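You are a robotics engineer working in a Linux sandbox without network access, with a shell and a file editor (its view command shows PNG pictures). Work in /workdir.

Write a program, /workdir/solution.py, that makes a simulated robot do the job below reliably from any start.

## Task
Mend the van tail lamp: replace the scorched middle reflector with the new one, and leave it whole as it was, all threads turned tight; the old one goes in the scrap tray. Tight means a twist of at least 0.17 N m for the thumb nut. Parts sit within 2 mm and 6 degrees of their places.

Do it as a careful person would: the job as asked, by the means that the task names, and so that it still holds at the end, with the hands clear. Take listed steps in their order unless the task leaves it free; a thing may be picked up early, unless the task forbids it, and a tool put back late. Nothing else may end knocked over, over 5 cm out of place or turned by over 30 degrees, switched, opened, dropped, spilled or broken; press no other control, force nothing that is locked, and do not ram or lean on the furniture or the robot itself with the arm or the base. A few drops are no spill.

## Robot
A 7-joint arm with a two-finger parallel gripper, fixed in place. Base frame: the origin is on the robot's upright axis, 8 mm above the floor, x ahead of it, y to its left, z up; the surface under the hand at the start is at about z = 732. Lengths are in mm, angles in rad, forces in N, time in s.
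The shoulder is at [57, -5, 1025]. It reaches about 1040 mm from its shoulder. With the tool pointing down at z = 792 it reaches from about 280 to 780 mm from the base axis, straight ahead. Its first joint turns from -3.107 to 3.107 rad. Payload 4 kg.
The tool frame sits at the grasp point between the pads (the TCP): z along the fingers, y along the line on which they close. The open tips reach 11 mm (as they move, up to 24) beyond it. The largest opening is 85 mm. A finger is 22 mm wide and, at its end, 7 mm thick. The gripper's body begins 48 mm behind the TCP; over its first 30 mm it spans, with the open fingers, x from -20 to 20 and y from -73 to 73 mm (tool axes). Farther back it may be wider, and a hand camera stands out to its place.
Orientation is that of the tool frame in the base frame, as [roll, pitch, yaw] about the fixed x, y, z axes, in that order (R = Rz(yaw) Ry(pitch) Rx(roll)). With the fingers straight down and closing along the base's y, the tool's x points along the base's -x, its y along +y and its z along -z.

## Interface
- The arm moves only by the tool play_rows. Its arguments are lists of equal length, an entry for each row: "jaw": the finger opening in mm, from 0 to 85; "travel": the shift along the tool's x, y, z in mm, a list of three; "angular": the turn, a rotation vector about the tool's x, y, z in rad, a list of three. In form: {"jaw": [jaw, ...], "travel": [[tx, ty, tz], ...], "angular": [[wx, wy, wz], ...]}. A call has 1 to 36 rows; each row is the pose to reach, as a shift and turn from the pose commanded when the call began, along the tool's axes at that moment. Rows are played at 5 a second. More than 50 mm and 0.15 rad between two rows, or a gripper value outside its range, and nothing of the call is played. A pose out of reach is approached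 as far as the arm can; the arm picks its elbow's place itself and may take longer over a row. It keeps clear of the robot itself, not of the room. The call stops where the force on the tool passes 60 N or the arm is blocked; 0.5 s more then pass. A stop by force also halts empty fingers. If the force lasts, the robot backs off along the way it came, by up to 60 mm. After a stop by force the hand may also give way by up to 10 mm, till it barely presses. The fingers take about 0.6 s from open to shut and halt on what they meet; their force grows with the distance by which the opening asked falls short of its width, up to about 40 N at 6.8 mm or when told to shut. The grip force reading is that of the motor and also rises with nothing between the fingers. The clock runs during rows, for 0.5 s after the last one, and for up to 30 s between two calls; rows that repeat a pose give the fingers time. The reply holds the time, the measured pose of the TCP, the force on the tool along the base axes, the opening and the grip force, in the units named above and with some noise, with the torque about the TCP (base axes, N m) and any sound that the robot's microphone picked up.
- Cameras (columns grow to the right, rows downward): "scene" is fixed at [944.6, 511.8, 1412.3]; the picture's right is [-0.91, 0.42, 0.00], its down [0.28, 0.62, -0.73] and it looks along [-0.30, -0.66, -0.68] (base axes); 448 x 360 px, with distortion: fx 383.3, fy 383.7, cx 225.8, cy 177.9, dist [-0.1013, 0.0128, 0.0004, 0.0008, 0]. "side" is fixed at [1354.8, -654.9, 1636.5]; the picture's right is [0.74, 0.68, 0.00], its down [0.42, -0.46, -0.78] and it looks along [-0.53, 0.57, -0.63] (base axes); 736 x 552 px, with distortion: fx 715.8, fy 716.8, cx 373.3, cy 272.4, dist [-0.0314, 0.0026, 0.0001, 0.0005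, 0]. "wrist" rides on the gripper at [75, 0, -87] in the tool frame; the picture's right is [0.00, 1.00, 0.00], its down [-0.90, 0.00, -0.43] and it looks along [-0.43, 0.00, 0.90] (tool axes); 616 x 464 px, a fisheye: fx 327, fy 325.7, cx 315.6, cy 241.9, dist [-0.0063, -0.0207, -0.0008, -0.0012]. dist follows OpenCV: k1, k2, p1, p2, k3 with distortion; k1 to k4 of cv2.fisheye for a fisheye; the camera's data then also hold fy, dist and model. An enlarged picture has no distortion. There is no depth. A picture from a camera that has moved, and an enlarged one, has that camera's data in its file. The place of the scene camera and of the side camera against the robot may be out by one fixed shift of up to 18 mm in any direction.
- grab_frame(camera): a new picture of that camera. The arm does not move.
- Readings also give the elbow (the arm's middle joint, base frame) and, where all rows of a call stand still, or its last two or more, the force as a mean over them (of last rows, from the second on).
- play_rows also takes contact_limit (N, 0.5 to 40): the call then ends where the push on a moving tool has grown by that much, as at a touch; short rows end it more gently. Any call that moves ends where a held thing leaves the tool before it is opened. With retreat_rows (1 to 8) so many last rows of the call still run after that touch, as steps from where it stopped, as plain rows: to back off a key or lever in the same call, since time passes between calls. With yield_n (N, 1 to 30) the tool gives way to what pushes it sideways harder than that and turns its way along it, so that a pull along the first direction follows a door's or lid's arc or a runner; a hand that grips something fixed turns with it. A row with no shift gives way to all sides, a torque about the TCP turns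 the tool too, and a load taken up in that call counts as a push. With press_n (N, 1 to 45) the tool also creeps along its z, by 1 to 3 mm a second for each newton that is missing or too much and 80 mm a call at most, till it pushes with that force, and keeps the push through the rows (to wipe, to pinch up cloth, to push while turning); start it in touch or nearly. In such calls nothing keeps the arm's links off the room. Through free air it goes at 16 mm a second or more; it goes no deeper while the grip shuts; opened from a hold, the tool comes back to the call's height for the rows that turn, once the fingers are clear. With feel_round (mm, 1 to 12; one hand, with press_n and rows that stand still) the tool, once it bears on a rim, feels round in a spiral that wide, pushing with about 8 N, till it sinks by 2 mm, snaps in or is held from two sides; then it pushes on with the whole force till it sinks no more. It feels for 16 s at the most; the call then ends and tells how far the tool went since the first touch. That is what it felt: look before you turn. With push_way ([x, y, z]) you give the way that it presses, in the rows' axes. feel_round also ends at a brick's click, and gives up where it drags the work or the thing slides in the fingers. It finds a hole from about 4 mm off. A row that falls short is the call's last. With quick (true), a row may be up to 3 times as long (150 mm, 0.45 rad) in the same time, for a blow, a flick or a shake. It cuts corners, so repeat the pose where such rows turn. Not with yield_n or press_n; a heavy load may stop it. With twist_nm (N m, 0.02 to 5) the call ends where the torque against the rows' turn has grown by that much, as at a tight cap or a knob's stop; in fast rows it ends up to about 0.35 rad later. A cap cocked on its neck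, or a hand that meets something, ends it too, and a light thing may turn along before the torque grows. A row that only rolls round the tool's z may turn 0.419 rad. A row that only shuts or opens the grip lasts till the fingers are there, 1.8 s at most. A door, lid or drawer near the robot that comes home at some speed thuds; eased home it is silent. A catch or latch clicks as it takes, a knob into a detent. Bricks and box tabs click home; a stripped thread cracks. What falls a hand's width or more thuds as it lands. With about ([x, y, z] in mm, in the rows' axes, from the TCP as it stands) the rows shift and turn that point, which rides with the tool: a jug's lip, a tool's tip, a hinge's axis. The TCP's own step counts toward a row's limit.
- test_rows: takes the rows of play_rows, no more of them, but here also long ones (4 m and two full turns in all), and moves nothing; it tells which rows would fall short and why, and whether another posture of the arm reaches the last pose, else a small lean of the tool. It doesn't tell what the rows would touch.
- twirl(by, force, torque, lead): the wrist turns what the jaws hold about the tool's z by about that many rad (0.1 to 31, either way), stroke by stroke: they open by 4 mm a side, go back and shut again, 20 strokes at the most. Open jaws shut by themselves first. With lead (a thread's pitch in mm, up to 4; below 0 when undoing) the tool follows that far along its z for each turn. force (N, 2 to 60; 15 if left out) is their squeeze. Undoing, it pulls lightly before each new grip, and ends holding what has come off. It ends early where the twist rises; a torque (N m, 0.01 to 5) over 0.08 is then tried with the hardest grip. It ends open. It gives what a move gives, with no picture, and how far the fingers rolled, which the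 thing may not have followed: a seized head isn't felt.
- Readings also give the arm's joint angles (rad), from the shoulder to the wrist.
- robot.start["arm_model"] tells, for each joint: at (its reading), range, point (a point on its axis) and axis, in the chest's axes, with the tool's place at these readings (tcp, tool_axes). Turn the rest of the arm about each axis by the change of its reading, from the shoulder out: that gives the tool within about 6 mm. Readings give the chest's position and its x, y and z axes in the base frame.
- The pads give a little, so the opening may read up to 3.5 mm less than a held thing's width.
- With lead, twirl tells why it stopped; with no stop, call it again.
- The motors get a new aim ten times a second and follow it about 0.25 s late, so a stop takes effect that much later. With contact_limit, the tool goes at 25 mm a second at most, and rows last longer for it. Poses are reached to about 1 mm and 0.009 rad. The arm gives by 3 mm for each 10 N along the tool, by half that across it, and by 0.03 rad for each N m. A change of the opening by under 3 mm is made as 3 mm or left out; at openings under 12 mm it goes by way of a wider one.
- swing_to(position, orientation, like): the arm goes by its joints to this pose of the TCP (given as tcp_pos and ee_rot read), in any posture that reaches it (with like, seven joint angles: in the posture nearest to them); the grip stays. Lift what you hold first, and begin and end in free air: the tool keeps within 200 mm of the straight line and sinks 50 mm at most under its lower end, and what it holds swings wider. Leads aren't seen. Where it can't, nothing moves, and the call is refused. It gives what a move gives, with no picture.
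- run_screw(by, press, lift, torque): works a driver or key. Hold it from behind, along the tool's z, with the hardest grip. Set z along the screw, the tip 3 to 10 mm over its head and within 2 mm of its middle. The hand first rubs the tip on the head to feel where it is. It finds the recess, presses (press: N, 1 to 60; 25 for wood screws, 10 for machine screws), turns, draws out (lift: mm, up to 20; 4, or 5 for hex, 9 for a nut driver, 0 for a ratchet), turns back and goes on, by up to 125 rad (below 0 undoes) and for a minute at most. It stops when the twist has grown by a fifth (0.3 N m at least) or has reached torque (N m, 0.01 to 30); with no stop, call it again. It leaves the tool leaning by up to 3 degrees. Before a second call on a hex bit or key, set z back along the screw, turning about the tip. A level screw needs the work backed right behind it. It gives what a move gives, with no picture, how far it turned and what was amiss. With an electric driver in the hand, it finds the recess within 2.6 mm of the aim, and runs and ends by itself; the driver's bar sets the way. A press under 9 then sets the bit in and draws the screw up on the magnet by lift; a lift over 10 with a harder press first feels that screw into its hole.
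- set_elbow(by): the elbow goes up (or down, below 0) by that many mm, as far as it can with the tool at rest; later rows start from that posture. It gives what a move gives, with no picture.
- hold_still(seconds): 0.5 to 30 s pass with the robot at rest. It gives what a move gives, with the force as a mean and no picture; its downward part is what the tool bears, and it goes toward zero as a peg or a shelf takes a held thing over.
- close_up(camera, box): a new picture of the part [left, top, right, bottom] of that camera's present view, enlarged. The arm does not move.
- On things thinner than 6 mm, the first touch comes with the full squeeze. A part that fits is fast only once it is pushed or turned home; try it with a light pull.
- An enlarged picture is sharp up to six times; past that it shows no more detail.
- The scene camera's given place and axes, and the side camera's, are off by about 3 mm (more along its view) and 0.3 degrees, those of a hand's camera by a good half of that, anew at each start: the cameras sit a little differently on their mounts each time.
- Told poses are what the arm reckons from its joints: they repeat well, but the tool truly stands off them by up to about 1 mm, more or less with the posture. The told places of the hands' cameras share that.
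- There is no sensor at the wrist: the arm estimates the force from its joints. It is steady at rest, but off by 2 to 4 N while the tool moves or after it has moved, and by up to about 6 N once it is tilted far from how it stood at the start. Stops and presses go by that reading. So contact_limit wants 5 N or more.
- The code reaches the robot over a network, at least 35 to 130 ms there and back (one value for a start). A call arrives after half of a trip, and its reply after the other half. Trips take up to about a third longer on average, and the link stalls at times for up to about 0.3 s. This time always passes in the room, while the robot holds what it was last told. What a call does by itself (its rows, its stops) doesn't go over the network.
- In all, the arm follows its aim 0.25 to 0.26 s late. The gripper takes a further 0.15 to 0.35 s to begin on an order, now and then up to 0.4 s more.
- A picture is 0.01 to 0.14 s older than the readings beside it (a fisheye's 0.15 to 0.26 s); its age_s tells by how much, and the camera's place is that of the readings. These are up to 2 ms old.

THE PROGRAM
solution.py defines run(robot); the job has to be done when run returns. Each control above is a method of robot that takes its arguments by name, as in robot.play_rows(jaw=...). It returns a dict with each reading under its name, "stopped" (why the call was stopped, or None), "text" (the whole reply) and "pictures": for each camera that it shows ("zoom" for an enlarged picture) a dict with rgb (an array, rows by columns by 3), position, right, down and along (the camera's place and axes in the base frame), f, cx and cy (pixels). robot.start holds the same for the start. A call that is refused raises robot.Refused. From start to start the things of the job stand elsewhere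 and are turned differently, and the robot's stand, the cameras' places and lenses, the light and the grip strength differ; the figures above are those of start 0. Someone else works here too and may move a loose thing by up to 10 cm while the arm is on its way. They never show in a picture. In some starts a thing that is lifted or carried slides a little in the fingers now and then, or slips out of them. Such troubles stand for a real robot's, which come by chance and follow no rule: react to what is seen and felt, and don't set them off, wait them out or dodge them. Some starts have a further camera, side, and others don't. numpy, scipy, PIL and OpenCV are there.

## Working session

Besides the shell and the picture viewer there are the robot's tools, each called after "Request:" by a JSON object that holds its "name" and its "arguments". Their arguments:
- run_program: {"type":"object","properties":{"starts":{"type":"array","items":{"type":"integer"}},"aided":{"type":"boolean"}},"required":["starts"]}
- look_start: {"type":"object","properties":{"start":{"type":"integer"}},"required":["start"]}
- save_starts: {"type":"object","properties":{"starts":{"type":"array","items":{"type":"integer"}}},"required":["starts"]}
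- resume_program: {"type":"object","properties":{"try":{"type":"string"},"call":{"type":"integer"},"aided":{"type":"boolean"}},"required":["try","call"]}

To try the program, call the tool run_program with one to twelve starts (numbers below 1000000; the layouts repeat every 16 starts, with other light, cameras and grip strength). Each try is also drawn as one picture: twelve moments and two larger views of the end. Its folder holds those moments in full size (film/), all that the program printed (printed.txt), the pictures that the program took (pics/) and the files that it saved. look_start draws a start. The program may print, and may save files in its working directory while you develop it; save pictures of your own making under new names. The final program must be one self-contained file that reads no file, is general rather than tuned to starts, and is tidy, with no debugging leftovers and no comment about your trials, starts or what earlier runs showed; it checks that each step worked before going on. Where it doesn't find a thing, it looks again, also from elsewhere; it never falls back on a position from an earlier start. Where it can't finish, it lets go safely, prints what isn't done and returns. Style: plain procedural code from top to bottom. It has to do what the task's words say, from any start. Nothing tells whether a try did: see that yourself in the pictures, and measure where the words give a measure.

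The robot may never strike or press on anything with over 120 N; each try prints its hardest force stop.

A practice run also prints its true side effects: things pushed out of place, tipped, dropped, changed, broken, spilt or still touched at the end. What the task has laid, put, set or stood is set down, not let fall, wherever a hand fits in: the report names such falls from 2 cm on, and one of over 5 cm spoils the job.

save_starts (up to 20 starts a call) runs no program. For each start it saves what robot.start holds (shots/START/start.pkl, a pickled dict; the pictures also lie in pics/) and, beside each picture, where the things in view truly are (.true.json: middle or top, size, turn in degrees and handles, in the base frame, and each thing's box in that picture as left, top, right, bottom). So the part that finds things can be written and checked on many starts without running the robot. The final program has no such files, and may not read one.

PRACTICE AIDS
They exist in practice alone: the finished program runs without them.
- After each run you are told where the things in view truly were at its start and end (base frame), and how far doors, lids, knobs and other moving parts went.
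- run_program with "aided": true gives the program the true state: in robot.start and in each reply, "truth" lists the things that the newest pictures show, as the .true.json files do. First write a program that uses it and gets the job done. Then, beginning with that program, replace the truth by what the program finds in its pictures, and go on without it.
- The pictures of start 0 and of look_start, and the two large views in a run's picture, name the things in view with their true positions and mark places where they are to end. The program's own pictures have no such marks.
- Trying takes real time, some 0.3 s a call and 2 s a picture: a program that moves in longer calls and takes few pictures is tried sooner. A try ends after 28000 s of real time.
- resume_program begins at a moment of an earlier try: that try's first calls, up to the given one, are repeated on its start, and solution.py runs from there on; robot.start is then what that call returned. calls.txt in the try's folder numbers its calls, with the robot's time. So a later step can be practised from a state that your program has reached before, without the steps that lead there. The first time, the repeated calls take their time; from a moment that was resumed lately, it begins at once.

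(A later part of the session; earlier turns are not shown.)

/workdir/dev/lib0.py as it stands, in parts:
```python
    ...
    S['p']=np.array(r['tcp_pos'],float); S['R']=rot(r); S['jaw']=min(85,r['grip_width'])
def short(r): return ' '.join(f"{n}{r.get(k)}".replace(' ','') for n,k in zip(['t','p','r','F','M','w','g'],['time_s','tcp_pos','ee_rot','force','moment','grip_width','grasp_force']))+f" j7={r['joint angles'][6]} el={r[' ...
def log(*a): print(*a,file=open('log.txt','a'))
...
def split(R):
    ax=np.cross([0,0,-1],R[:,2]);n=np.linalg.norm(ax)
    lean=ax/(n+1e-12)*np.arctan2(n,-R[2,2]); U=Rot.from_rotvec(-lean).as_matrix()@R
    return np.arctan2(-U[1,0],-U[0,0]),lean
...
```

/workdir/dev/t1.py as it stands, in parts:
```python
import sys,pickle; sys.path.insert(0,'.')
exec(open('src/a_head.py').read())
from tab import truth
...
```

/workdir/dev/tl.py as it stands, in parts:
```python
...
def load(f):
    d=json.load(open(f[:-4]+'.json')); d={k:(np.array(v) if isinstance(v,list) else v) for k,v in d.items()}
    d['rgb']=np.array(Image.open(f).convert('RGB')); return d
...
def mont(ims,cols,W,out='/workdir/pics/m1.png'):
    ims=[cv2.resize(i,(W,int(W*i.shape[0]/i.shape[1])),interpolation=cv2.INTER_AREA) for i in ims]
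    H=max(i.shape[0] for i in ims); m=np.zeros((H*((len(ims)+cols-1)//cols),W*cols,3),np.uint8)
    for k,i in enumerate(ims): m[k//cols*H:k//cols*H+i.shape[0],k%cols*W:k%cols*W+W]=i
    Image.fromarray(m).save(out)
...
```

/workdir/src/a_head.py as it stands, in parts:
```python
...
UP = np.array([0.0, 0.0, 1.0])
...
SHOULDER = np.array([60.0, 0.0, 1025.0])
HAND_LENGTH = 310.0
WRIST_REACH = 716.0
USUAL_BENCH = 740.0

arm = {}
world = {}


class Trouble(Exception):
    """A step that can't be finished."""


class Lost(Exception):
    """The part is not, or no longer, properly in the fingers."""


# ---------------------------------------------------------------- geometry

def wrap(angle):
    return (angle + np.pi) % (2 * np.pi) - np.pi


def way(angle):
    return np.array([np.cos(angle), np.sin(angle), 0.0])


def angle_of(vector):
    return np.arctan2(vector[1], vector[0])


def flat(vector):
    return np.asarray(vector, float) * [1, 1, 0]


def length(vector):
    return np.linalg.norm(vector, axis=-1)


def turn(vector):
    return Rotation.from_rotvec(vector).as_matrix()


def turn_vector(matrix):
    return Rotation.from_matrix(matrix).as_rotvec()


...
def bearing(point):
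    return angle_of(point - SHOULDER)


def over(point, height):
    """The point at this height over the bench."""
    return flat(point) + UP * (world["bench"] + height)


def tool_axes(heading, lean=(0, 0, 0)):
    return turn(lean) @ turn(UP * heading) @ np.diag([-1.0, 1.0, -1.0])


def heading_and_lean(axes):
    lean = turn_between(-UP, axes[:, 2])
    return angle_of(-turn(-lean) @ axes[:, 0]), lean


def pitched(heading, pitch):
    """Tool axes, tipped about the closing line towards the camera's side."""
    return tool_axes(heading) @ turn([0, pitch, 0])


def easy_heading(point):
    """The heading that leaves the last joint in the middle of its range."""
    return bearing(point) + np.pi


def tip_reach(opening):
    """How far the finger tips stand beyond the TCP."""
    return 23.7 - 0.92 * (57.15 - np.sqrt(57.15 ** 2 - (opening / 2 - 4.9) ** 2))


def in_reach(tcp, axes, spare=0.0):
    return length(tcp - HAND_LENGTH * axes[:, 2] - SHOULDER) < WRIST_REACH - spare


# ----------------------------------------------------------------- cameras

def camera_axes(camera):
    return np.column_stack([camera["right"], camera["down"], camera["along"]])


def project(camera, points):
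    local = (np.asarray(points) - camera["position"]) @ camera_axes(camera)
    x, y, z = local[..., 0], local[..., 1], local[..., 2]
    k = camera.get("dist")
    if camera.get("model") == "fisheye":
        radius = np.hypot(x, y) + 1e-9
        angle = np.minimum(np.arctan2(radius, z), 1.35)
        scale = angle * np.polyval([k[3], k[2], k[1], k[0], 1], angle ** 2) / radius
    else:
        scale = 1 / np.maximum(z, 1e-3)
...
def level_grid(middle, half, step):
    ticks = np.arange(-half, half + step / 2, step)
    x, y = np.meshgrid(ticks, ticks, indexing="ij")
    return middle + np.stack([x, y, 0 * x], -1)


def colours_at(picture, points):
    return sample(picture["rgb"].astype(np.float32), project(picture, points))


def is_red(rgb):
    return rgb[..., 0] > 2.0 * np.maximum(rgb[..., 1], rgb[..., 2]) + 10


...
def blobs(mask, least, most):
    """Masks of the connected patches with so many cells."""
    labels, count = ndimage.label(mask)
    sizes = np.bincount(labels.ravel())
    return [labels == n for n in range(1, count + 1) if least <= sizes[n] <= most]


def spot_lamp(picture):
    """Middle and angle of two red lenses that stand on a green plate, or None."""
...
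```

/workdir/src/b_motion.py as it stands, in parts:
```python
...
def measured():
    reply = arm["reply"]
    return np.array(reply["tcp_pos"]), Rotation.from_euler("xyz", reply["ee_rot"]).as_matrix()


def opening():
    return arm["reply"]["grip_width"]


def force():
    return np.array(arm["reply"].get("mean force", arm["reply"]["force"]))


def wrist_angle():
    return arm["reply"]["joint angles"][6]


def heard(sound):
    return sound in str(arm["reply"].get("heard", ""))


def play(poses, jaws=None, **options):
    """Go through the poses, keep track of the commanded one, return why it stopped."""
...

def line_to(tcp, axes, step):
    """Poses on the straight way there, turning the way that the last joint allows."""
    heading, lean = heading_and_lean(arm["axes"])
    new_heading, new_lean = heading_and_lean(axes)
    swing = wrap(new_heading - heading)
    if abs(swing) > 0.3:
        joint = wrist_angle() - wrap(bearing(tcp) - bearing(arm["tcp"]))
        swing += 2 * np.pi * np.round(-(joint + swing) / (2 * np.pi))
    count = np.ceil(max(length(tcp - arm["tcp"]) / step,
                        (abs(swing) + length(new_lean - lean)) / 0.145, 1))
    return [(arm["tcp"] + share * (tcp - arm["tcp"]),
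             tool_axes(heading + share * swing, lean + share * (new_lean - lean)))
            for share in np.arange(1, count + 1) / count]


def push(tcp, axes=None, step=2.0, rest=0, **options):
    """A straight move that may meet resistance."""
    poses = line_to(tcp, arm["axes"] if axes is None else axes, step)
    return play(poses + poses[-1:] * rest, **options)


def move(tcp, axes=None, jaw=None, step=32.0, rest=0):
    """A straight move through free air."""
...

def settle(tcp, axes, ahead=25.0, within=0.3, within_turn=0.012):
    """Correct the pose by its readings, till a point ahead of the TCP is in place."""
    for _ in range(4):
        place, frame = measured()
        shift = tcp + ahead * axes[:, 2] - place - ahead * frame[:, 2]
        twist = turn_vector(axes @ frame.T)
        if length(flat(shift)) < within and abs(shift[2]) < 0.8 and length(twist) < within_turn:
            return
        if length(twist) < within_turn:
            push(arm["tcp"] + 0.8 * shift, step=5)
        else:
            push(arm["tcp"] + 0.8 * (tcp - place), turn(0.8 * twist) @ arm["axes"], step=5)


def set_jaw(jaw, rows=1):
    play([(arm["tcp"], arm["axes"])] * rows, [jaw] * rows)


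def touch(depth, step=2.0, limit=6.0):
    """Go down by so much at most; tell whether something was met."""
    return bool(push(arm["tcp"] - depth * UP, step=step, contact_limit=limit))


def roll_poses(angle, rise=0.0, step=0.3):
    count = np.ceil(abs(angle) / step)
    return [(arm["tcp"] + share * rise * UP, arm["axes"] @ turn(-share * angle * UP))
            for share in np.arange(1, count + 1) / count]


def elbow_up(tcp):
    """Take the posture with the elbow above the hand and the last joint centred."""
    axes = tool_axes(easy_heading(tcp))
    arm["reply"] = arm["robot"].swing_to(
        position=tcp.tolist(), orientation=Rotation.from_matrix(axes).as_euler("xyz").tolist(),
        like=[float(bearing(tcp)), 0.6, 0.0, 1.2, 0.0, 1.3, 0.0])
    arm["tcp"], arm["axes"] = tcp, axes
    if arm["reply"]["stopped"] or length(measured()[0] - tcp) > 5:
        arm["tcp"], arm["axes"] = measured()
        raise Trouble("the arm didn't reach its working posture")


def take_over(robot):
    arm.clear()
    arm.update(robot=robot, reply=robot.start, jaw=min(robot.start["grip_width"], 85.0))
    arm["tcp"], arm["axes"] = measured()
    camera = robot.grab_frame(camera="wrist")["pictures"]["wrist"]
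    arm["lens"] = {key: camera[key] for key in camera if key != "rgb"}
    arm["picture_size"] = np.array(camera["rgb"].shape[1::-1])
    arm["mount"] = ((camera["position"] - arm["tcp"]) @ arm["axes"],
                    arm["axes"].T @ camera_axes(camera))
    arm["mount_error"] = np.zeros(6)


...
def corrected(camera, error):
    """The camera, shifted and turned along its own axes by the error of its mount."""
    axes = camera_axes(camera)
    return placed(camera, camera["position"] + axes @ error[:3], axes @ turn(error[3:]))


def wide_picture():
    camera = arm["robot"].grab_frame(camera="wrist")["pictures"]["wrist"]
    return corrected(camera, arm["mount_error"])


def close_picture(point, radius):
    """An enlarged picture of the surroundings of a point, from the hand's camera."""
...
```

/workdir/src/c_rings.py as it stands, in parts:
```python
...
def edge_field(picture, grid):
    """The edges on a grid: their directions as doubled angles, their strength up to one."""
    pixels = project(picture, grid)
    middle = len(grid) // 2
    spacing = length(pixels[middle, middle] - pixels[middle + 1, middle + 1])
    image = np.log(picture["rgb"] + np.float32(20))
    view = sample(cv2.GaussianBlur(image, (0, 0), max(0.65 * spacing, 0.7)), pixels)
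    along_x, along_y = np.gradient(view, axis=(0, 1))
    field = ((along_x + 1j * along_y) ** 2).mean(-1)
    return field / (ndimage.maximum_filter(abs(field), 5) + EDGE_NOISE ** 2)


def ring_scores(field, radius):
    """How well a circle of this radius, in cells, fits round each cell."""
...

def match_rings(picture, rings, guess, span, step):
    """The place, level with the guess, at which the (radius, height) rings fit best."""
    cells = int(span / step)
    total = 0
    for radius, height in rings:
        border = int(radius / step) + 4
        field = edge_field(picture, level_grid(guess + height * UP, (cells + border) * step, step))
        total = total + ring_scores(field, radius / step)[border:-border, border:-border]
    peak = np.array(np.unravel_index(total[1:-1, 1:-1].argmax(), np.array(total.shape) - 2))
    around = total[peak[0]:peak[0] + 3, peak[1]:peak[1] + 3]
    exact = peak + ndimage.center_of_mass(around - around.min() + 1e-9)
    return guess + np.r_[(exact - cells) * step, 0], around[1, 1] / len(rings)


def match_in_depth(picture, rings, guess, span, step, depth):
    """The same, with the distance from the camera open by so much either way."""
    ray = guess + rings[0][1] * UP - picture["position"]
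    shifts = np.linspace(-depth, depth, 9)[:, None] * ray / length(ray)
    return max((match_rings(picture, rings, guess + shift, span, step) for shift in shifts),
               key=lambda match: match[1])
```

```bash
cd /workdir && python3 - <<'EOF'
s=open('src/a_head.py').read()
old=s[s.index('USUAL_BENCH = 740.0'):s.index('class Trouble')]
new='''USUAL_BENCH = 740.0
TRAVEL_HEIGHT = 108.0
LOOKOUT_HEIGHT = 310.0
HAND_DISCS = [(0, 0, 48), (0, -45, 32), (0, 45, 32), (-80, 0, 35)]

# Colours, as ranges of log green, log red/green and log blue/green against the bench's.
BARE = [(-0.55, 0.35), (-0.07, 0.07), (-0.13, 0.17)]
DARK = [(-9, -0.5), (-9, 9), (-9, 9)]
BLACK = [(-9, -0.8), (-0.4, 0.2), (0.1, 9)]
GREY = [(-9, 9), (-0.3, 0.1), (0.1, 9)]
YELLOW = [(-9, 9), (-0.1, 0.8), (-9, -0.45)]
BROWN = [(-9, -0.9), (0.1, 1.3), (-9, 0.3)]
WOOD = [(-0.45, 0.6), (0.02, 0.35), (-0.45, 0.03)]

# Width and jaw are the finger openings on and round a part, tips is the height of the
# finger tips on it, seat its height in the lamp and entry how deep it slides into that.
# Rings are its round edges as (radius, height), probes its colours as (radius, height,
# colour), discs its outline as (along, across, radius).
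NUT = dict(
    width=24, jaw=33, tips=2.5, top=14, seat=44, entry=8, discs=[(0, 0, 12)],
    rings=[(11.5, 14), (3.7, 14), (3.3, 13.5), (11.9, 13.5)], probes=[(7.5, 14, YELLOW)])
BEZEL = dict(
    width=58, jaw=74, tips=1.5, top=9, seat=35, entry=24,
    discs=[(u, 0, 31 if abs(u) < 80 else 20) for u in range(-120, 121, 30)],
    rings=[(24.3, 9)], probes=[(27, 9, BLACK)])
LENS = dict(
    width=46, jaw=62, tips=10, top=33, seat=32, entry=11, discs=[(0, 0, 27)],
    rings=[(21.2, 28.6), (26.2, 3), (23, 3), (20.1, 24.2), (17.7, 31)], probes=[(10, 31, GREY)])
HOOD = dict(
    width=24, jaw=36, tips=12, top=27, seat=33, entry=10, discs=[(0, 0, 13)],
    rings=[(9.85, 26.8), (12.1, 23.4)], probes=[(5, 27, YELLOW)])
BULB = dict(
    width=17, jaw=26, tips=18.5, top=31, seat=25.5, entry=10, discs=[(0, 0, 9)],
    rings=[(6.35, 31), (8.2, 27.5)], probes=[(3, 31, GREY)])
REFLECTOR = dict(
    width=39, jaw=54, tips=11.5, top=20, seat=22, entry=14, discs=[(0, 0, 20)],
    rings=[(18.3, 20), (18.9, 20), (19.6, 18.8), (12.8, 12.4), (7.3, 11.2)],
    probes=[(15, 15, GREY)])
SCORCHED = dict(REFLECTOR, probes=[(15, 15, BROWN)])
SOCKET = dict(
    top=36, discs=[(0, 0, 8)], rings=[(4.55, 34), (7, 34), (6.35, 35.2), (5, 35.2)])
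HOLE = dict(
    top=16, seat=7, discs=[(0, 0, 5)], rings=[(5, 16)], probes=[(2, 16, DARK), (12, 16, WOOD)])
HOLDER = dict(discs=[(u, v, 19) for u in (-37, -12, 12, 37) for v in (-12, 12)])
TRAY = dict(discs=[(u, v, 27) for u in (-42, -14, 14, 42) for v in (-27, 0, 27)])
HOUSING = dict(discs=[(u, v, radius + 4) for u, v, radius in BEZEL["discs"]])

STUD_DISTANCE = 122.0
LENS_DISTANCE = 60.0
THREAD_PITCH = 1.0
THREAD_LENGTH = 6.0
STROKE = 4.8
TIGHT = 0.25

arm = {}
world = {}
things = {}


'''
s=s.replace(old,new)
s=s.replace('''def easy_heading(point):''','''def easy_heading(point):''')
s=s.replace('''def way(angle):
    return np.array([np.cos(angle), np.sin(angle), 0.0])


def angle_of(vector):
    return np.arctan2(vector[1], vector[0])
''','''def way(angle):
    return np.stack([np.cos(angle), np.sin(angle), np.zeros(np.shape(angle))], -1)


def angle_of(vector):
    return np.arctan2(vector[..., 1], vector[..., 0])
''')
s=s.replace('''    return length(tcp - HAND_LENGTH * axes[:, 2] - SHOULDER) < WRIST_REACH - spare
''','''    return length(tcp - HAND_LENGTH * axes[:, 2] - SHOULDER) < WRIST_REACH - spare


def needed_pitch(point):
    """How far the hand has to lean outward to work at this point."""
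    for pitch in [0.0, *np.arange(0.08, 1.0, 0.02)]:
        if in_reach(over(point, TRAVEL_HEIGHT), pitched(easy_heading(point), pitch), 8 * (pitch > 0)):
            return pitch
    raise Trouble("a thing lies out of the arm's reach")


def outline(discs, places, headings):
    """Middles and radii of the discs, for each of these places and headings."""
    along, across, radii = np.array(discs, float).T
    headings = np.asarray(headings)[..., None]
    return (flat(places)[..., None, :] + along[:, None] * way(headings)
            + across[:, None] * way(headings + np.pi / 2)), radii
''')
s=s.replace('WRIST_REACH = 716.0','WRIST_REACH = 724.0')
s=s.replace('''def is_red(rgb):''','''def tints(picture, points):
    """Brightness, redness and blueness at the points, against the bench's."""
    mixing = np.array([[0, 1, 0], [1, -1, -1], [0, 0, 1]])
    around = np.log(picture["rgb"][::4, ::4].reshape(-1, 3) + 4.0) @ mixing
    bench = within(around, [(3.9, 9), (-0.15, 0.35), (-0.8, -0.15)])
    if not bench.any():
        raise Trouble("the camera doesn't show the bench")
    return np.log(colours_at(picture, points) + 4) @ mixing - np.median(around[bench], 0)


def within(values, ranges):
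    low, high = np.array(ranges).T
    return ((values > low) & (values < high)).all(-1)


def is_red(rgb):''')
s+='''

def spot_tray(picture):
    """Middle and angle of the red scrap tray, or None where it isn't wholly in view."""
    grid = level_grid(over(world["lamp"], 25), 520, 2)
    for blob in blobs(is_red(colours_at(picture, grid)), 1800, 4500):
        middle, sides, angle = cv2.minAreaRect(np.float32(grid[blob][:, :2]))
        if abs(max(sides) - 128) < 14 and abs(min(sides) - 98) < 14:
            return over([*middle, 0], 0), np.radians(angle) + (sides[0] < sides[1]) * np.pi / 2
    return None
'''
open('src/a_head.py','w').write(s)

s=open('src/b_motion.py').read()
old=s[s.index('def line_to'):s.index('def push(')]
new='''def swing_to(tcp, heading):
    """The turn to this heading, the way round that the last joint allows."""
    swing = wrap(heading - heading_and_lean(arm["axes"])[0])
    if abs(swing) > 0.3:
        joint = wrist_angle() - wrap(bearing(tcp) - bearing(arm["tcp"]))
        swing += 2 * np.pi * np.round(-(joint + swing) / (2 * np.pi))
    return swing


def line_to(tcp, axes, step):
    heading, lean = heading_and_lean(arm["axes"])
    new_heading, new_lean = heading_and_lean(axes)
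    swing = swing_to(tcp, new_heading)
    count = np.ceil(max(length(tcp - arm["tcp"]) / step,
                        (abs(swing) + length(new_lean - lean)) / 0.145, 1))
    return [(arm["tcp"] + share * (tcp - arm["tcp"]),
             tool_axes(heading + share * swing, lean + share * (new_lean - lean)))
            for share in np.arange(1, count + 1) / count]


'''.replace('swing_to','swing_for')
s=s.replace(old,new).replace('within=0.3, within_turn=0.012','slack=0.3, turn_slack=0.012').replace('within_turn','turn_slack').replace('< within and','< slack and')
open('src/b_motion.py','w').write(s)
s=open('src/c_rings.py').read()
s=s.replace('EDGE_NOISE ** 2','0.006 ** 2')
old=s[s.index('def match_rings'):s.index('def match_in_depth')]
new='''def ring_map(picture, rings, guess, span, step):
    """How well all the rings fit at each place of a level grid round the guess."""
    total = 0
    for radius, height in rings:
        border = int(radius / step) + 4
        grid = level_grid(guess + height * UP, (int(span / step) + border) * step, step)
        scores = ring_scores(edge_field(picture, grid), radius / step)
        total = total + scores[border:-border, border:-border]
    return total / len(rings)


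def match_rings(picture, rings, guess, span, step):
    """The place, level with the guess, at which the rings fit best, and how well."""
    scores = ring_map(picture, rings, guess, span, step)
    x, y = np.unravel_index(scores[1:-1, 1:-1].argmax(), np.array(scores.shape) - 2)
    around = scores[x:x + 3, y:y + 3]
    exact = np.add((x, y), ndimage.center_of_mass(around - around.min() + 1e-9))
    return guess + np.r_[(exact - len(scores) // 2) * step, 0], around[1, 1]


'''
s=s.replace(old,new)
s+='''

def likely_places(picture, part, guess, span):
    """Places round the guess whose colours and edges suit the part, the best first."""
    grid = level_grid(guess, span, 1)
    scores = ring_map(picture, part["rings"], guess, span, 1) + 0.1
    for radius, height, colour in part["probes"]:
        circle = cv2.circle(np.zeros((61, 61), np.float32), (30, 30), int(radius), 1)
        suits = np.float32(within(tints(picture, grid + height * UP), colour))
        scores *= cv2.filter2D(suits, -1, circle / circle.sum())
    peaks = (scores == ndimage.maximum_filter(scores, 25)) & (scores > 0.12)
    return grid[peaks][np.argsort(-scores[peaks])[:6]]


def confirm(part, guess, span):
    """The part's exact place from an enlarged picture, or None if it isn't there."""
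    size = max(radius for radius, _ in part["rings"]) + span + 8
    picture = close_picture(guess + part["rings"][0][1] * UP, size)
    place, _ = match_rings(picture, part["rings"], guess, span, 0.4)
    place, score = match_rings(picture, part["rings"], place, 1, 0.2)
    return place if score > 0.25 else None
'''
open('src/c_rings.py','w').write(s)
EOF
cat > src/d_bench.py <<'EOF'


# ------------------------------------------------- the bench and ways over it

def remember(name, part, place, heading):
    things[name] = dict(part=part, place=place, heading=heading)


def map_values(name, points):
    cells = np.round((points - world["grid"][0, 0])[..., :2] / 4).astype(int)
    cells = np.clip(cells, 0, len(world["grid"]) - 1)
    return world[name][cells[..., 0], cells[..., 1]]


def gap_to_things(middles, radii, but=()):
    """The least gap between each set of discs and the known things."""
    gap = np.full(middles.shape[:-2], 1000.0)
    for name, thing in things.items():
        if name not in but:
            discs = outline(thing["part"]["discs"], thing["place"], thing["heading"])
            for middle, radius in zip(*discs):
                gap = np.minimum(gap, (length(middles - middle) - radii - radius).min(-1))
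    return gap


def gap_on_map(name, middles, radii):
    return (map_values(name, middles) - radii).min(-1)


def crowding(discs, places, headings):
    """A cost for bringing the hand, with a part of this outline, near to tall things."""
    gap = gap_on_map("tall", *outline(HAND_DISCS + discs, places, headings))
    return np.maximum(20 - gap, 0) ** 2


def draw_maps(pictures):
    """Note for each cell how far it is from anything at all, and from anything tall."""
    grid = world["grid"] = level_grid(world["lamp"], 640, 4)
    bare = np.any([within(tints(picture, grid), BARE) for picture in pictures], 0)
    bare = ndimage.binary_opening(bare, np.ones((3, 3)))
    taken = ndimage.binary_opening(~max(blobs(bare, 1, bare.size), key=np.sum), np.ones((4, 4)))
    offset = grid - world["lamp"]
    plate = ((abs(offset @ way(world["along"])) < 176)
             & (abs(offset @ way(world["along"] + np.pi / 2)) < 66))
    low = plate | (gap_to_things(flat(grid)[..., None, :], 0) < 16)
    tall = ndimage.binary_opening(taken & ~low, np.ones((12, 12)))
    for name, mask in (("taken", taken), ("tall", tall)):
        world[name] = 4 * (ndimage.distance_transform_edt(~mask)
                           - ndimage.distance_transform_edt(mask))


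def lookout_over(point):
    radius = min(length(flat(point - SHOULDER)), 620)
    return over(SHOULDER + radius * way(bearing(point)), LOOKOUT_HEIGHT)


def is_high():
    return arm["tcp"][2] > world["bench"] + 200


def look_round():
    """Pictures of the whole bench from high above it, one after the other."""
    if not is_high():
        move(lookout_over(arm["tcp"]), tool_axes(heading_and_lean(arm["axes"])[0]))
    radius = min(length(flat(world["lamp"] - SHOULDER)) - 50, 620)
    views = [(0.42, 0, 0, 0), (0.85, -140, 30, 0), (0, 0, 0, 0), (-0.85, -140, 30, 0),
             (-0.42, 0, 0, 0), (-0.3, 85, -70, 0.55), (0.3, 85, -70, 0.55)]
    for aside, outward, higher, pitch in views:
        tcp = over(SHOULDER + (radius + outward) * way(bearing(world["lamp"]) + aside),
                   LOOKOUT_HEIGHT + higher)
        move(tcp, pitched(easy_heading(tcp), pitch), jaw=85, rest=1)
        yield wide_picture()


def best_stopover(target, heading, discs):
    """A place and heading on the way to the target that keep the hand off tall things."""
    first = heading_and_lean(arm["axes"])[0]
    last = first + swing_for(target, heading)
    middle = (arm["tcp"] + target) / 2
    stops = level_grid(middle, 280, 40).reshape(-1, 3)
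    stops = np.vstack([middle, stops[in_reach(stops, tool_axes(0), 10)]])
    shares = np.linspace(0, 1, 10)[:, None]
    best, best_cost = None, np.inf
    for turned in ((first + last) / 2, first, last):
        cost = 20 * abs(turned - (first + last) / 2) + 0.05 * length(stops - middle)
        for end, end_heading in ((arm["tcp"], first), (target, last)):
            places = end + shares[..., None] * (stops - end)
            headings = end_heading + shares * (turned - end_heading)
            cost = cost + length(stops - end) + 0.5 * crowding(discs, places, headings).max(0)
        if cost.min() < best_cost:
            best, best_cost = (stops[cost.argmin()], turned), cost.min()
    direct = length(best[0] - middle) < 1 and abs(best[1] - (first + last) / 2) < 0.05
    return None if direct else best


def travel(point, axes, jaw=None, discs=()):
    """Bring the hand above a point, over the low things and round the tall ones."""
    target, heading = over(point, TRAVEL_HEIGHT), heading_and_lean(axes)[0]
    if is_high():
        move(lookout_over(arm["tcp"]), tool_axes(heading_and_lean(arm["axes"])[0]))
        move(lookout_over(target), tool_axes(heading))
    else:
        if arm["tcp"][2] < target[2] - 5:
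            move(over(arm["tcp"], TRAVEL_HEIGHT), step=20)
        stopover = best_stopover(target, heading, list(discs))
        if stopover:
            move(stopover[0], tool_axes(stopover[1]))
    move(target, axes, jaw)


def finger_discs(part):
    return [(0, side * (part["jaw"] / 2 + 5), 14) for side in (-1, 1)]


def free_place(name):
    """The nearest bare place on the bench with room for the thing and the hand, and a heading."""
    thing = things[name]
    part = thing["part"]
    places = world["grid"][::2, ::2].reshape(-1, 3)
    places = places[in_reach(over(places, TRAVEL_HEIGHT), tool_axes(0), 15)
                    & (length(flat(places - SHOULDER)) > 380) & (map_values("taken", places) > 25)]
    best, best_cost = None, 1500
    for swing in np.radians(np.arange(-90, 91, 15)):
        heading = thing["heading"] + swing
        discs = outline(part["discs"] + finger_discs(part), places, heading)
        gap = np.minimum(gap_on_map("taken", *discs), gap_to_things(*discs, but=[name]) - 12)
        cost = (length(flat(places - thing["place"])) + 20 * abs(swing)
                + 8 * np.maximum(14 - gap, 0) ** 2 + 0.5 * crowding([], places, heading)
                + 2000 * (abs(wrap(heading - easy_heading(places))) > 2.5))
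        if cost.min() < best_cost:
            best, best_cost = (places[cost.argmin()], heading), cost.min()
    if best is None:
        raise Trouble("there is no room on the bench for the " + name)
    return best


def parking_place(name):
    """A free place that a new look shows to be still bare."""
    part = things[name]["part"]
    for _ in range(6):
        place, heading = free_place(name)
        travel(place, tool_axes(heading), jaw=85)
        middles, radii = outline(part["discs"], place, heading)
        rims = middles[:, None] + radii[:, None, None] * way(np.arange(0, 6.2, 0.4))
        points = over(np.concatenate([rims, (rims + middles[:, None]) / 2], 1), 0)
        bare = within(tints(wide_picture(), points), BARE).mean(1)
        if bare.min() > 0.7:
            return place, heading
        blocked = length(flat(world["grid"] - middles[bare.argmin()])) - 30
        world["taken"] = np.minimum(world["taken"], blocked)
    raise Trouble("there is no room on the bench for the " + name)
EOF
cat > src/e_find.py <<'EOF'


# ------------------------------------------------------------ finding things

def find_lamp(robot):
    """Find the lamp roughly in any camera, then more closely from above it."""
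    move(over(arm["tcp"], 385))
    pictures = robot.start["pictures"]
    lamp = next(filter(None, (spot_lamp(pictures[name]) for name in sorted(pictures))), None)
    ahead = bearing(lamp[0]) if lamp else bearing(arm["tcp"])
    elbow_up(over(SHOULDER + 520 * way(ahead), 385))
    for aside in (0, 0.5, -0.5, -1, 1):
        tcp = lookout_over(SHOULDER + 580 * way(ahead + aside))
        move(tcp, tool_axes(easy_heading(tcp)), jaw=85, rest=1)
        lamp = spot_lamp(wide_picture())
        if lamp:
            world["lamp"], world["along"] = over(lamp[0], 0), lamp[1]
            return
    raise Trouble("the lamp is not in sight")


def survey():
    pictures = list(look_round())
    remember("housing", HOUSING, world["lamp"], world["along"])
    tray = next(filter(None, map(spot_tray, pictures)), None)
    if tray is None:
        raise Trouble("the scrap tray is not in sight")
    remember("tray", TRAY, *tray)
    draw_maps(pictures)


def nut_view(nut, height, swing, span, depth):
    """A picture of a nut on its stud, and the nut's place in it."""
    move(over(nut, height), tool_axes(easy_heading(nut) + swing), jaw=60, rest=2)
    picture = close_picture(nut + NUT["top"] * UP, 16 + span)
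    place, _ = match_in_depth(picture, NUT["rings"], nut, span, 0.35, depth)
    place, score = match_in_depth(picture, NUT["rings"], place, 1, 0.12, depth / 4)
    if score < 0.25:
        raise Trouble("a thumb nut is not in sight")
    return picture, place


def measure_lamp():
    """Find the studs, the bench's height and the error of the camera's mount together."""
    views, nuts = [], []
    for index, end in enumerate((-1, 1)):
        nut = over(world["lamp"] + end * STUD_DISTANCE * way(world["along"]), NUT["seat"])
        travel(nut, tool_axes(easy_heading(nut)))
        picture, nut = nut_view(nut, 125, 0, 16, 20)
        views.append((index, picture, nut))
        nuts.extend(nut[:2])
        if index == 0:
            move(nut + (NUT["top"] + 40) * UP, jaw=0)
            if not touch(35):
                raise Trouble("the top of a thumb nut wasn't felt")
            world["bench"] = measured()[0][2] - tip_reach(0) - NUT["top"] - NUT["seat"]
            move(over(nut, TRAVEL_HEIGHT))
        for swing in (-np.pi / 2, np.pi / 2):
            views.append((index, *nut_view(over(nut, NUT["seat"]), 110 - 25 * index, swing, 9, 12)))

    def misfit(unknown):
        misses = [0.15 * unknown[:6] / [2, 2, 4, 0.003, 0.003, 0.003]]
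        for index, picture, place in views:
            seen = (place + NUT["top"] * UP - picture["position"]) @ camera_axes(picture)
            camera = corrected(picture, unknown[:6])
            top = over([*unknown[6 + 2 * index:8 + 2 * index], 0], NUT["seat"] + NUT["top"])
            due = (top - camera["position"]) @ camera_axes(camera)
            misses += [due[:2] - seen[:2] * due[2] / seen[2], (due - seen)[2:] / 5]
        return np.concatenate(misses)

    result = least_squares(misfit, np.r_[np.zeros(6), nuts], loss="soft_l1", f_scale=0.3).x
    arm["mount_error"] = result[:6]
    first, second = world["studs"] = over([*result[6:8], 0], 0), over([*result[8:], 0], 0)
    if abs(length(second - first) - 2 * STUD_DISTANCE) > 3:
        raise Trouble("the thumb nuts are not where the lamp has them")
    world["lamp"] = (first + second) / 2
    world["along"] = min(angle_of(second - first), angle_of(first - second),
                         key=lambda heading: abs(wrap(heading - easy_heading(world["lamp"]))))
    remember("housing", HOUSING, world["lamp"], world["along"])


def stance(place, heading):
    """Tool axes for work at a place: upright at this heading where the arm reaches that far."""
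    pitch = needed_pitch(place)
    return pitched(easy_heading(place), pitch) if pitch else tool_axes(heading)


def hover(place, part, axes):
    """Hold the open hand a little above a part, so that the camera has it in view."""
    height = min(place[2] - world["bench"] + part["top"] + 55, TRAVEL_HEIGHT)
    if part is BEZEL:
        height = TRAVEL_HEIGHT
    point = place - 20 * axes[:, 2]
    if length(flat(point - arm["tcp"])) > 15 or length(turn_vector(axes.T @ arm["axes"])) > 0.2 or is_high():
        travel(point, axes, max(part.get("jaw", 0), 54))
    move(over(point, height), axes, max(part.get("jaw", 0), 54), rest=2)


def sighted(part, picture, guess, span):
    """The confirmed places of such parts round the guess, the best first."""
    for place in likely_places(picture, part, guess, span):
        place = confirm(part, place, 5)
        if place is not None:
            yield place


def search(look, guess):
    """What this way of looking finds, from where the hand is or else from high above."""
    found = look(wide_picture(), guess, 150)
    if found is None:
        for picture in look_round():
            ahead = picture["position"] + 330 * picture["along"]
            found = look(picture, flat(ahead) + guess * UP, 260)
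            if found is not None:
                break
    return found


def search_part(name):
    """Look for a part that isn't where it was, and note its new place."""
    thing = things[name]
    part = thing["part"]

    def look(picture, guess, span):
        others = [other["place"] for key, other in things.items()
                  if key != name and other["part"].get("rings") == part["rings"]]
        places = []
        for place in sighted(part, picture, guess, span):
            if part is not BEZEL and all(length(flat(place - other)) > 15 for other in others):
                return place, grip_heading(name, place)
            for other in places:
                if abs(length(place - other) - 2 * LENS_DISTANCE) < 4:
                    return (place + other) / 2, nearer_heading(angle_of(place - other), place)
            places.append(place)
        return None

    found = search(look, over(thing["place"], HOLE["seat"] * (part is BULB)))
    if found is None:
        raise Trouble("the %s is not in sight" % name)
    remember(name, part, *found)


def nearer_heading(heading, place):
    """This heading or its opposite, whichever is easier on the last joint."""
    return heading + np.pi * (abs(wrap(heading - easy_heading(place))) > np.pi / 2)


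def grip_heading(name, place):
    """The heading at which the fingers have the most room beside a round part."""
    swings = np.radians(np.arange(-120, 121, 15))
    headings = easy_heading(place) + swings
    fingers = outline(finger_discs(things[name]["part"]), place, headings)
    cost = (8 * np.maximum(12 - gap_to_things(*fingers, but=[name]), 0) ** 2
            + 0.5 * crowding([], place, headings) + 20 * abs(swings))
    return headings[cost.argmin()]


def look_closely(thing):
    """Bring the noted place of a thing up to date; tell whether it is still about there."""
    if thing["part"] is BEZEL:
        ends = [confirm(BEZEL, thing["place"] + end * LENS_DISTANCE * way(thing["heading"]), 8)
                for end in (-1, 1)]
        if ends[0] is None or ends[1] is None:
            return False
        thing.update(place=(ends[0] + ends[1]) / 2, heading=angle_of(ends[1] - ends[0]))
        return True
    place = confirm(thing["part"], thing["place"], 8)
    if place is not None:
        thing["place"] = place
    return place is not None


def locate(name):
    """Go to a part and measure its place; search for it if it isn't there."""
    for _ in range(4):
        thing = things[name]
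        hover(thing["place"], thing["part"], stance(thing["place"], thing["heading"]))
        if look_closely(thing):
            return thing
        search_part(name)
    raise Trouble("the %s can't be made out" % name)


def holder_holes(picture, guess, span):
    holes = []
    for hole in sighted(HOLE, picture, guess, span):
        for other in holes:
            if abs(length(hole - other) - 50) < 3:
                return sorted([hole, other], key=lambda place: length(place - SHOULDER))
        holes.append(hole)
    return None


def find_holder():
    """The place of the bulb holder's nearer hole."""
    for _ in range(4):
        if "hole" in world:
            hover(world["hole"], HOLE, stance(world["hole"], easy_heading(world["hole"])))
            hole = confirm(HOLE, world["hole"], 5)
            if hole is not None:
                return hole
        holes = search(holder_holes, world.get("hole", world["lamp"]))
        if holes is None:
            break
        world["hole"] = holes[0]
        remember("holder", HOLDER, (holes[0] + holes[1]) / 2, angle_of(holes[1] - holes[0]))
    raise Trouble("the bulb holder is not in sight")


def find_tray():
    """A place on the floor of the scrap tray, and the heading along its short side."""
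    for _ in range(4):
        place = things["tray"]["place"]
        travel(place - 50 * way(bearing(place)), stance(place, easy_heading(place)), jaw=85)
        move(arm["tcp"] + 40 * UP, rest=1)
        tray = search(lambda picture, guess, span: spot_tray(picture), place)
        if tray is None:
            break
        remember("tray", TRAY, *tray)
        if length(tray[0] - place) < 25:
            return over(tray[0] - 10 * way(bearing(place)), 4), nearer_heading(tray[1] + np.pi / 2, place)
    raise Trouble("the scrap tray is not in sight")
EOF
cat > src/f_handle.py <<'EOF'


# ------------------------------------------------------------ handling parts

def grip_offset(part, axes):
    """Where the TCP stands, from a part's place, when it holds the part."""
    pitch = length(heading_and_lean(axes)[1])
    aside = min(20 * pitch, 5.0)
    tips = (part["tips"] + (11 - aside) * np.sin(pitch)) * UP + aside * axes[:, 0]
    return tips - tip_reach(part["width"]) * axes[:, 2]


def check_grip(part):
    if abs(opening() - part["width"]) > 4:
        raise Lost("the fingers are %.0f mm apart" % opening())


def shut_on(part):
    set_jaw(0)
    check_grip(part)


def reach_down(tcp, axes, jaw):
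    """Lower the open fingers round a part."""
    move(tcp + 26 * UP, axes, jaw)
    settle(tcp + 26 * UP, axes)
    touch(26, step=5, limit=8)
    if measured()[0][2] > tcp[2] + 2.5:
        raise Lost("the fingers met something")
    settle(tcp, axes)


def grasp(name, axes):
    thing = things[name]
    reach_down(thing["place"] + grip_offset(thing["part"], axes), axes, thing["part"]["jaw"])
    shut_on(thing["part"])


def lift(part):
    """Raise the held part out of its seat, gently."""
    goal = arm["tcp"] + (part["entry"] + 12) * UP
    for _ in range(2):
        if not push(goal, step=4, contact_limit=9):
            check_grip(part)
            return
    raise Lost("it is stuck")


def lower(part, place, axes):
    """Lower the held part until it rests in its place, feeling round if it catches."""
    tcp = place + grip_offset(part, axes)
    clear = part["entry"] + 3
    for x, y in [(0, 0), (1, 0), (-1, 0), (0, 1), (0, -1), (2, 0), (-2, 0)]:
        start = tcp + clear * UP + flat(x * axes[:, 0] + y * axes[:, 1])
        push(start, axes, step=5, contact_limit=8)
        if abs(measured()[0][2] - start[2]) < 3:
            settle(start, axes, turn_slack=0.004 if part is BEZEL else 0.012)
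            touch(clear + 6)
        check_grip(part)
        level = measured()[0][2]
        if arm["tcp"][2] < level - 1:
            push(flat(arm["tcp"]) + level * UP)
        if level < tcp[2] + 2:
            return
    raise Lost("it doesn't go into its place")


def let_go(part):
    set_jaw(part["jaw"])
    move(arm["tcp"] + 30 * UP, step=10)


def carry(name, place, axes):
    """Take the held part to a place and set it down there."""
    part = things[name]["part"]
    lift(part)
    travel(place + grip_offset(part, axes), axes, discs=part["discs"])
    check_grip(part)
    remember(name, part, place, heading_and_lean(axes)[0])
    lower(part, place, axes)
    let_go(part)


def is_at(name, place, slack):
    """Look whether a part that has just been let go stands in its place."""
    thing = things[name]
    hover(place, thing["part"], arm["axes"])
    return look_closely(thing) and length(thing["place"] - place) < slack


def persist(step, name, *details):
    """Do a step with a part, and begin it anew whenever the part is lost."""
    for _ in range(5):
        try:
            return step(name, *details)
        except Lost as loss:
            print("The %s has to be taken again: %s." % (name, loss))
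            let_go(things[name]["part"])
    raise Trouble("the %s can't be handled" % name)
EOF
cat > src/g_steps.py <<'EOF'


# ----------------------------------------------------------------- the steps

def seat_of(part):
    return over(world["lamp"], part["seat"])


def comes_up():
    """Pull lightly at the held part; tell whether it follows, and if not ease off again."""
    start, level = arm["tcp"], measured()[0][2]
    push(start + 5 * UP + 0.7 * way(bearing(start)), contact_limit=8)
    if measured()[0][2] > level + 3.5:
        return True
    push(start)
    return False


def take_nut_off(name, stud):
    place, heading = parking_place(name)
    axes = tool_axes(easy_heading(stud) - STROKE / 2)
    tcp = things[name]["place"] + grip_offset(NUT, axes)
    travel(tcp, axes)
    reach_down(tcp, axes, NUT["jaw"])
    risen = 0.0
    for _ in range(16):
        shut_on(NUT)
        rise = min(STROKE / (2 * np.pi) * THREAD_PITCH, THREAD_LENGTH - risen)
        risen += rise
        if play(roll_poses(STROKE, rise), twist_nm=1.5):
            raise Trouble("the %s is seized" % name)
        if risen > THREAD_LENGTH - 0.5 and comes_up():
            return carry(name, place, tool_axes(heading))
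        set_jaw(NUT["jaw"])
        play(roll_poses(-STROKE))
    raise Trouble("the %s doesn't come off" % name)


def take_off(name):
    """Lift a loose part off the lamp and set it on the bench."""
    place, heading = parking_place(name)
    thing = things[name]
    axes = tool_axes(thing["heading"])
    if thing["part"] is BEZEL:
        travel(thing["place"], axes)
    else:
        locate(name)
    grasp(name, axes)
    carry(name, place, tool_axes(heading))


def loosen_bulb():
    """Lever the bulb out of its socket, with the finger tips on the old reflector's rim."""
    heading = easy_heading(world["lamp"])
    axes = tool_axes(heading)
    rim = over(things["bulb"]["place"], REFLECTOR["seat"] + REFLECTOR["top"])
    tcp = rim + tip_reach(BULB["width"]) * UP - 4 * axes[:, 0]
    edge = np.array([-11, 0, tip_reach(BULB["width"])])
    for _ in range(4):
        reach_down(tcp + 3 * UP, axes, 22)
        touch(9, step=1)
        shut_on(BULB)
        level = measured()[0][2] - edge[2]
        pivot = arm["tcp"] + axes @ edge + 5 * UP + 0.7 * axes[:, 0]
        loose = False
        for pitch in np.arange(0, 0.15, 0.02):
            push(pivot - pitched(heading, pitch) @ edge, pitched(heading, pitch))
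            place, frame = measured()
            loose = heard("pop") or (place + frame @ edge)[2] > level + 3.5
            if loose:
                break
        set_jaw(BULB["jaw"])
        move(tcp + 30 * UP, axes, step=10)
        if loose:
            return
    raise Trouble("the bulb doesn't come out of its socket")


def take_bulb_out(name):
    hole = find_holder()
    pitch = needed_pitch(hole)
    locate(name)
    loosen_bulb()
    place = locate(name)["place"]
    grasp(name, pitched(easy_heading(place), pitch))
    carry(name, over(hole, HOLE["seat"]), pitched(easy_heading(hole), pitch))
    if not is_at(name, over(hole, HOLE["seat"]), 4):
        raise Lost("it doesn't stand in its holder")


def scrap(name):
    place, heading = find_tray()
    thing = locate(name)
    grasp(name, stance(thing["place"], thing["heading"]))
    carry(name, place, stance(place, heading))
    if not is_at(name, place, 8):
        raise Lost("it doesn't lie in the tray")


def find_socket(axes):
    hover(world["lamp"], SOCKET, axes)
    socket = confirm(SOCKET, world["lamp"], 3)
    if socket is None:
        raise Trouble("the bulb socket is not clear")
    return socket


def fetch(name):
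    """Take a part with the hand upright; one that stands too far off is first set nearer."""
    thing = locate(name)
    if needed_pitch(thing["place"]):
        thing["heading"] = easy_heading(thing["place"])
        place, heading = parking_place(name)
        thing = locate(name)
        grasp(name, stance(thing["place"], thing["heading"]))
        carry(name, place, pitched(heading, needed_pitch(thing["place"])))
        thing = locate(name)
    grasp(name, tool_axes(thing["heading"]))


def put_on(name):
    """Set a loose part into its seat in the lamp."""
    part = things[name]["part"]
    fetch(name)
    carry(name, seat_of(part), tool_axes(world["along"]))
    if part is not BEZEL and not is_at(name, seat_of(part), 1.5):
        raise Lost("it doesn't sit in its place")


def press_bulb_home(socket):
    axes = tool_axes(easy_heading(socket))
    top = over(socket, BULB["seat"] + BULB["top"]) + tip_reach(0) * UP
    move(top + 12 * UP, axes)
    set_jaw(0)
    settle(top + 12 * UP, axes)
    idle = force()[2]
    touch(18)
    if measured()[0][2] > top[2] + 5:
        raise Lost("it stands on the socket's rim")
    start = arm["tcp"]
    for _ in range(20):
        if heard("snap") or force()[2] - idle > 50:
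            break
        push(arm["tcp"] - 2.5 * UP - 0.37 * axes[:, 0])
    snapped = heard("snap")
    push(start + 14 * UP, step=6)
    return snapped


def put_bulb_in(name):
    socket = find_socket(tool_axes(easy_heading(world["lamp"])))
    place = locate(name)["place"]
    pitch = needed_pitch(place)
    grasp(name, pitched(easy_heading(place), pitch))
    carry(name, over(socket, BULB["seat"] + 1.5), pitched(easy_heading(socket), pitch))
    for _ in range(3):
        if press_bulb_home(socket):
            return
        grasp(name, tool_axes(easy_heading(socket)))
        loose = comes_up()
        if loose:
            touch(10)
        let_go(BULB)
        if not loose:
            return
    raise Trouble("the bulb doesn't go home in its socket")


def twist():
    return arm["reply"]["moment"][2]


def put_nut_on(name, stud):
    fetch(name)
    axes = tool_axes(easy_heading(stud) + STROKE / 2)
    carry(name, over(stud, NUT["seat"] + THREAD_LENGTH), axes)
    reach_down(over(stud, NUT["seat"] + THREAD_LENGTH) + grip_offset(NUT, axes), axes, NUT["jaw"])
    sunk = 0.0
    for _ in range(16):
        shut_on(NUT)
        sink = min(STROKE / (2 * np.pi) * THREAD_PITCH, THREAD_LENGTH - sunk)
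        sunk += sink
        if play(roll_poses(-STROKE, -sink), twist_nm=TIGHT):
            return let_go(NUT)
        set_jaw(NUT["jaw"])
        play(roll_poses(STROKE))
    raise Trouble("the %s doesn't get tight" % name)


def get_ready(robot):
    find_lamp(robot)
    survey()
    measure_lamp()
    for name, stud in zip(("first nut", "second nut"), world["studs"]):
        remember(name, NUT, over(stud, NUT["seat"]), easy_heading(stud))
    for name, part in (("bezel", BEZEL), ("lens", LENS), ("hood", HOOD), ("old reflector", SCORCHED)):
        remember(name, part, seat_of(part), world["along"])
    remember("bulb", BULB, seat_of(BULB), easy_heading(world["lamp"]))


def put_reflector_in(name):
    remember(name, REFLECTOR, world["lamp"], world["along"])
    search_part(name)
    persist(put_on, name)


def run(robot):
    world.clear()
    things.clear()
    world["bench"] = USUAL_BENCH
    take_over(robot)
    get_ready(robot)
    first, second = world["studs"]
    persist(take_nut_off, "second nut", second)
    persist(take_nut_off, "first nut", first)
    for name in ("bezel", "lens", "hood"):
        persist(take_off, name)
    persist(take_bulb_out, "bulb")
    persist(scrap, "old reflector")
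    put_reflector_in("new reflector")
    persist(put_bulb_in, "bulb")
    for name in ("hood", "lens", "bezel"):
        persist(put_on, name)
    persist(put_nut_on, "first nut", first)
    persist(put_nut_on, "second nut", second)
    move(over(arm["tcp"], TRAVEL_HEIGHT + 20))
EOF
cat > dev/wrap.py <<'EOF'


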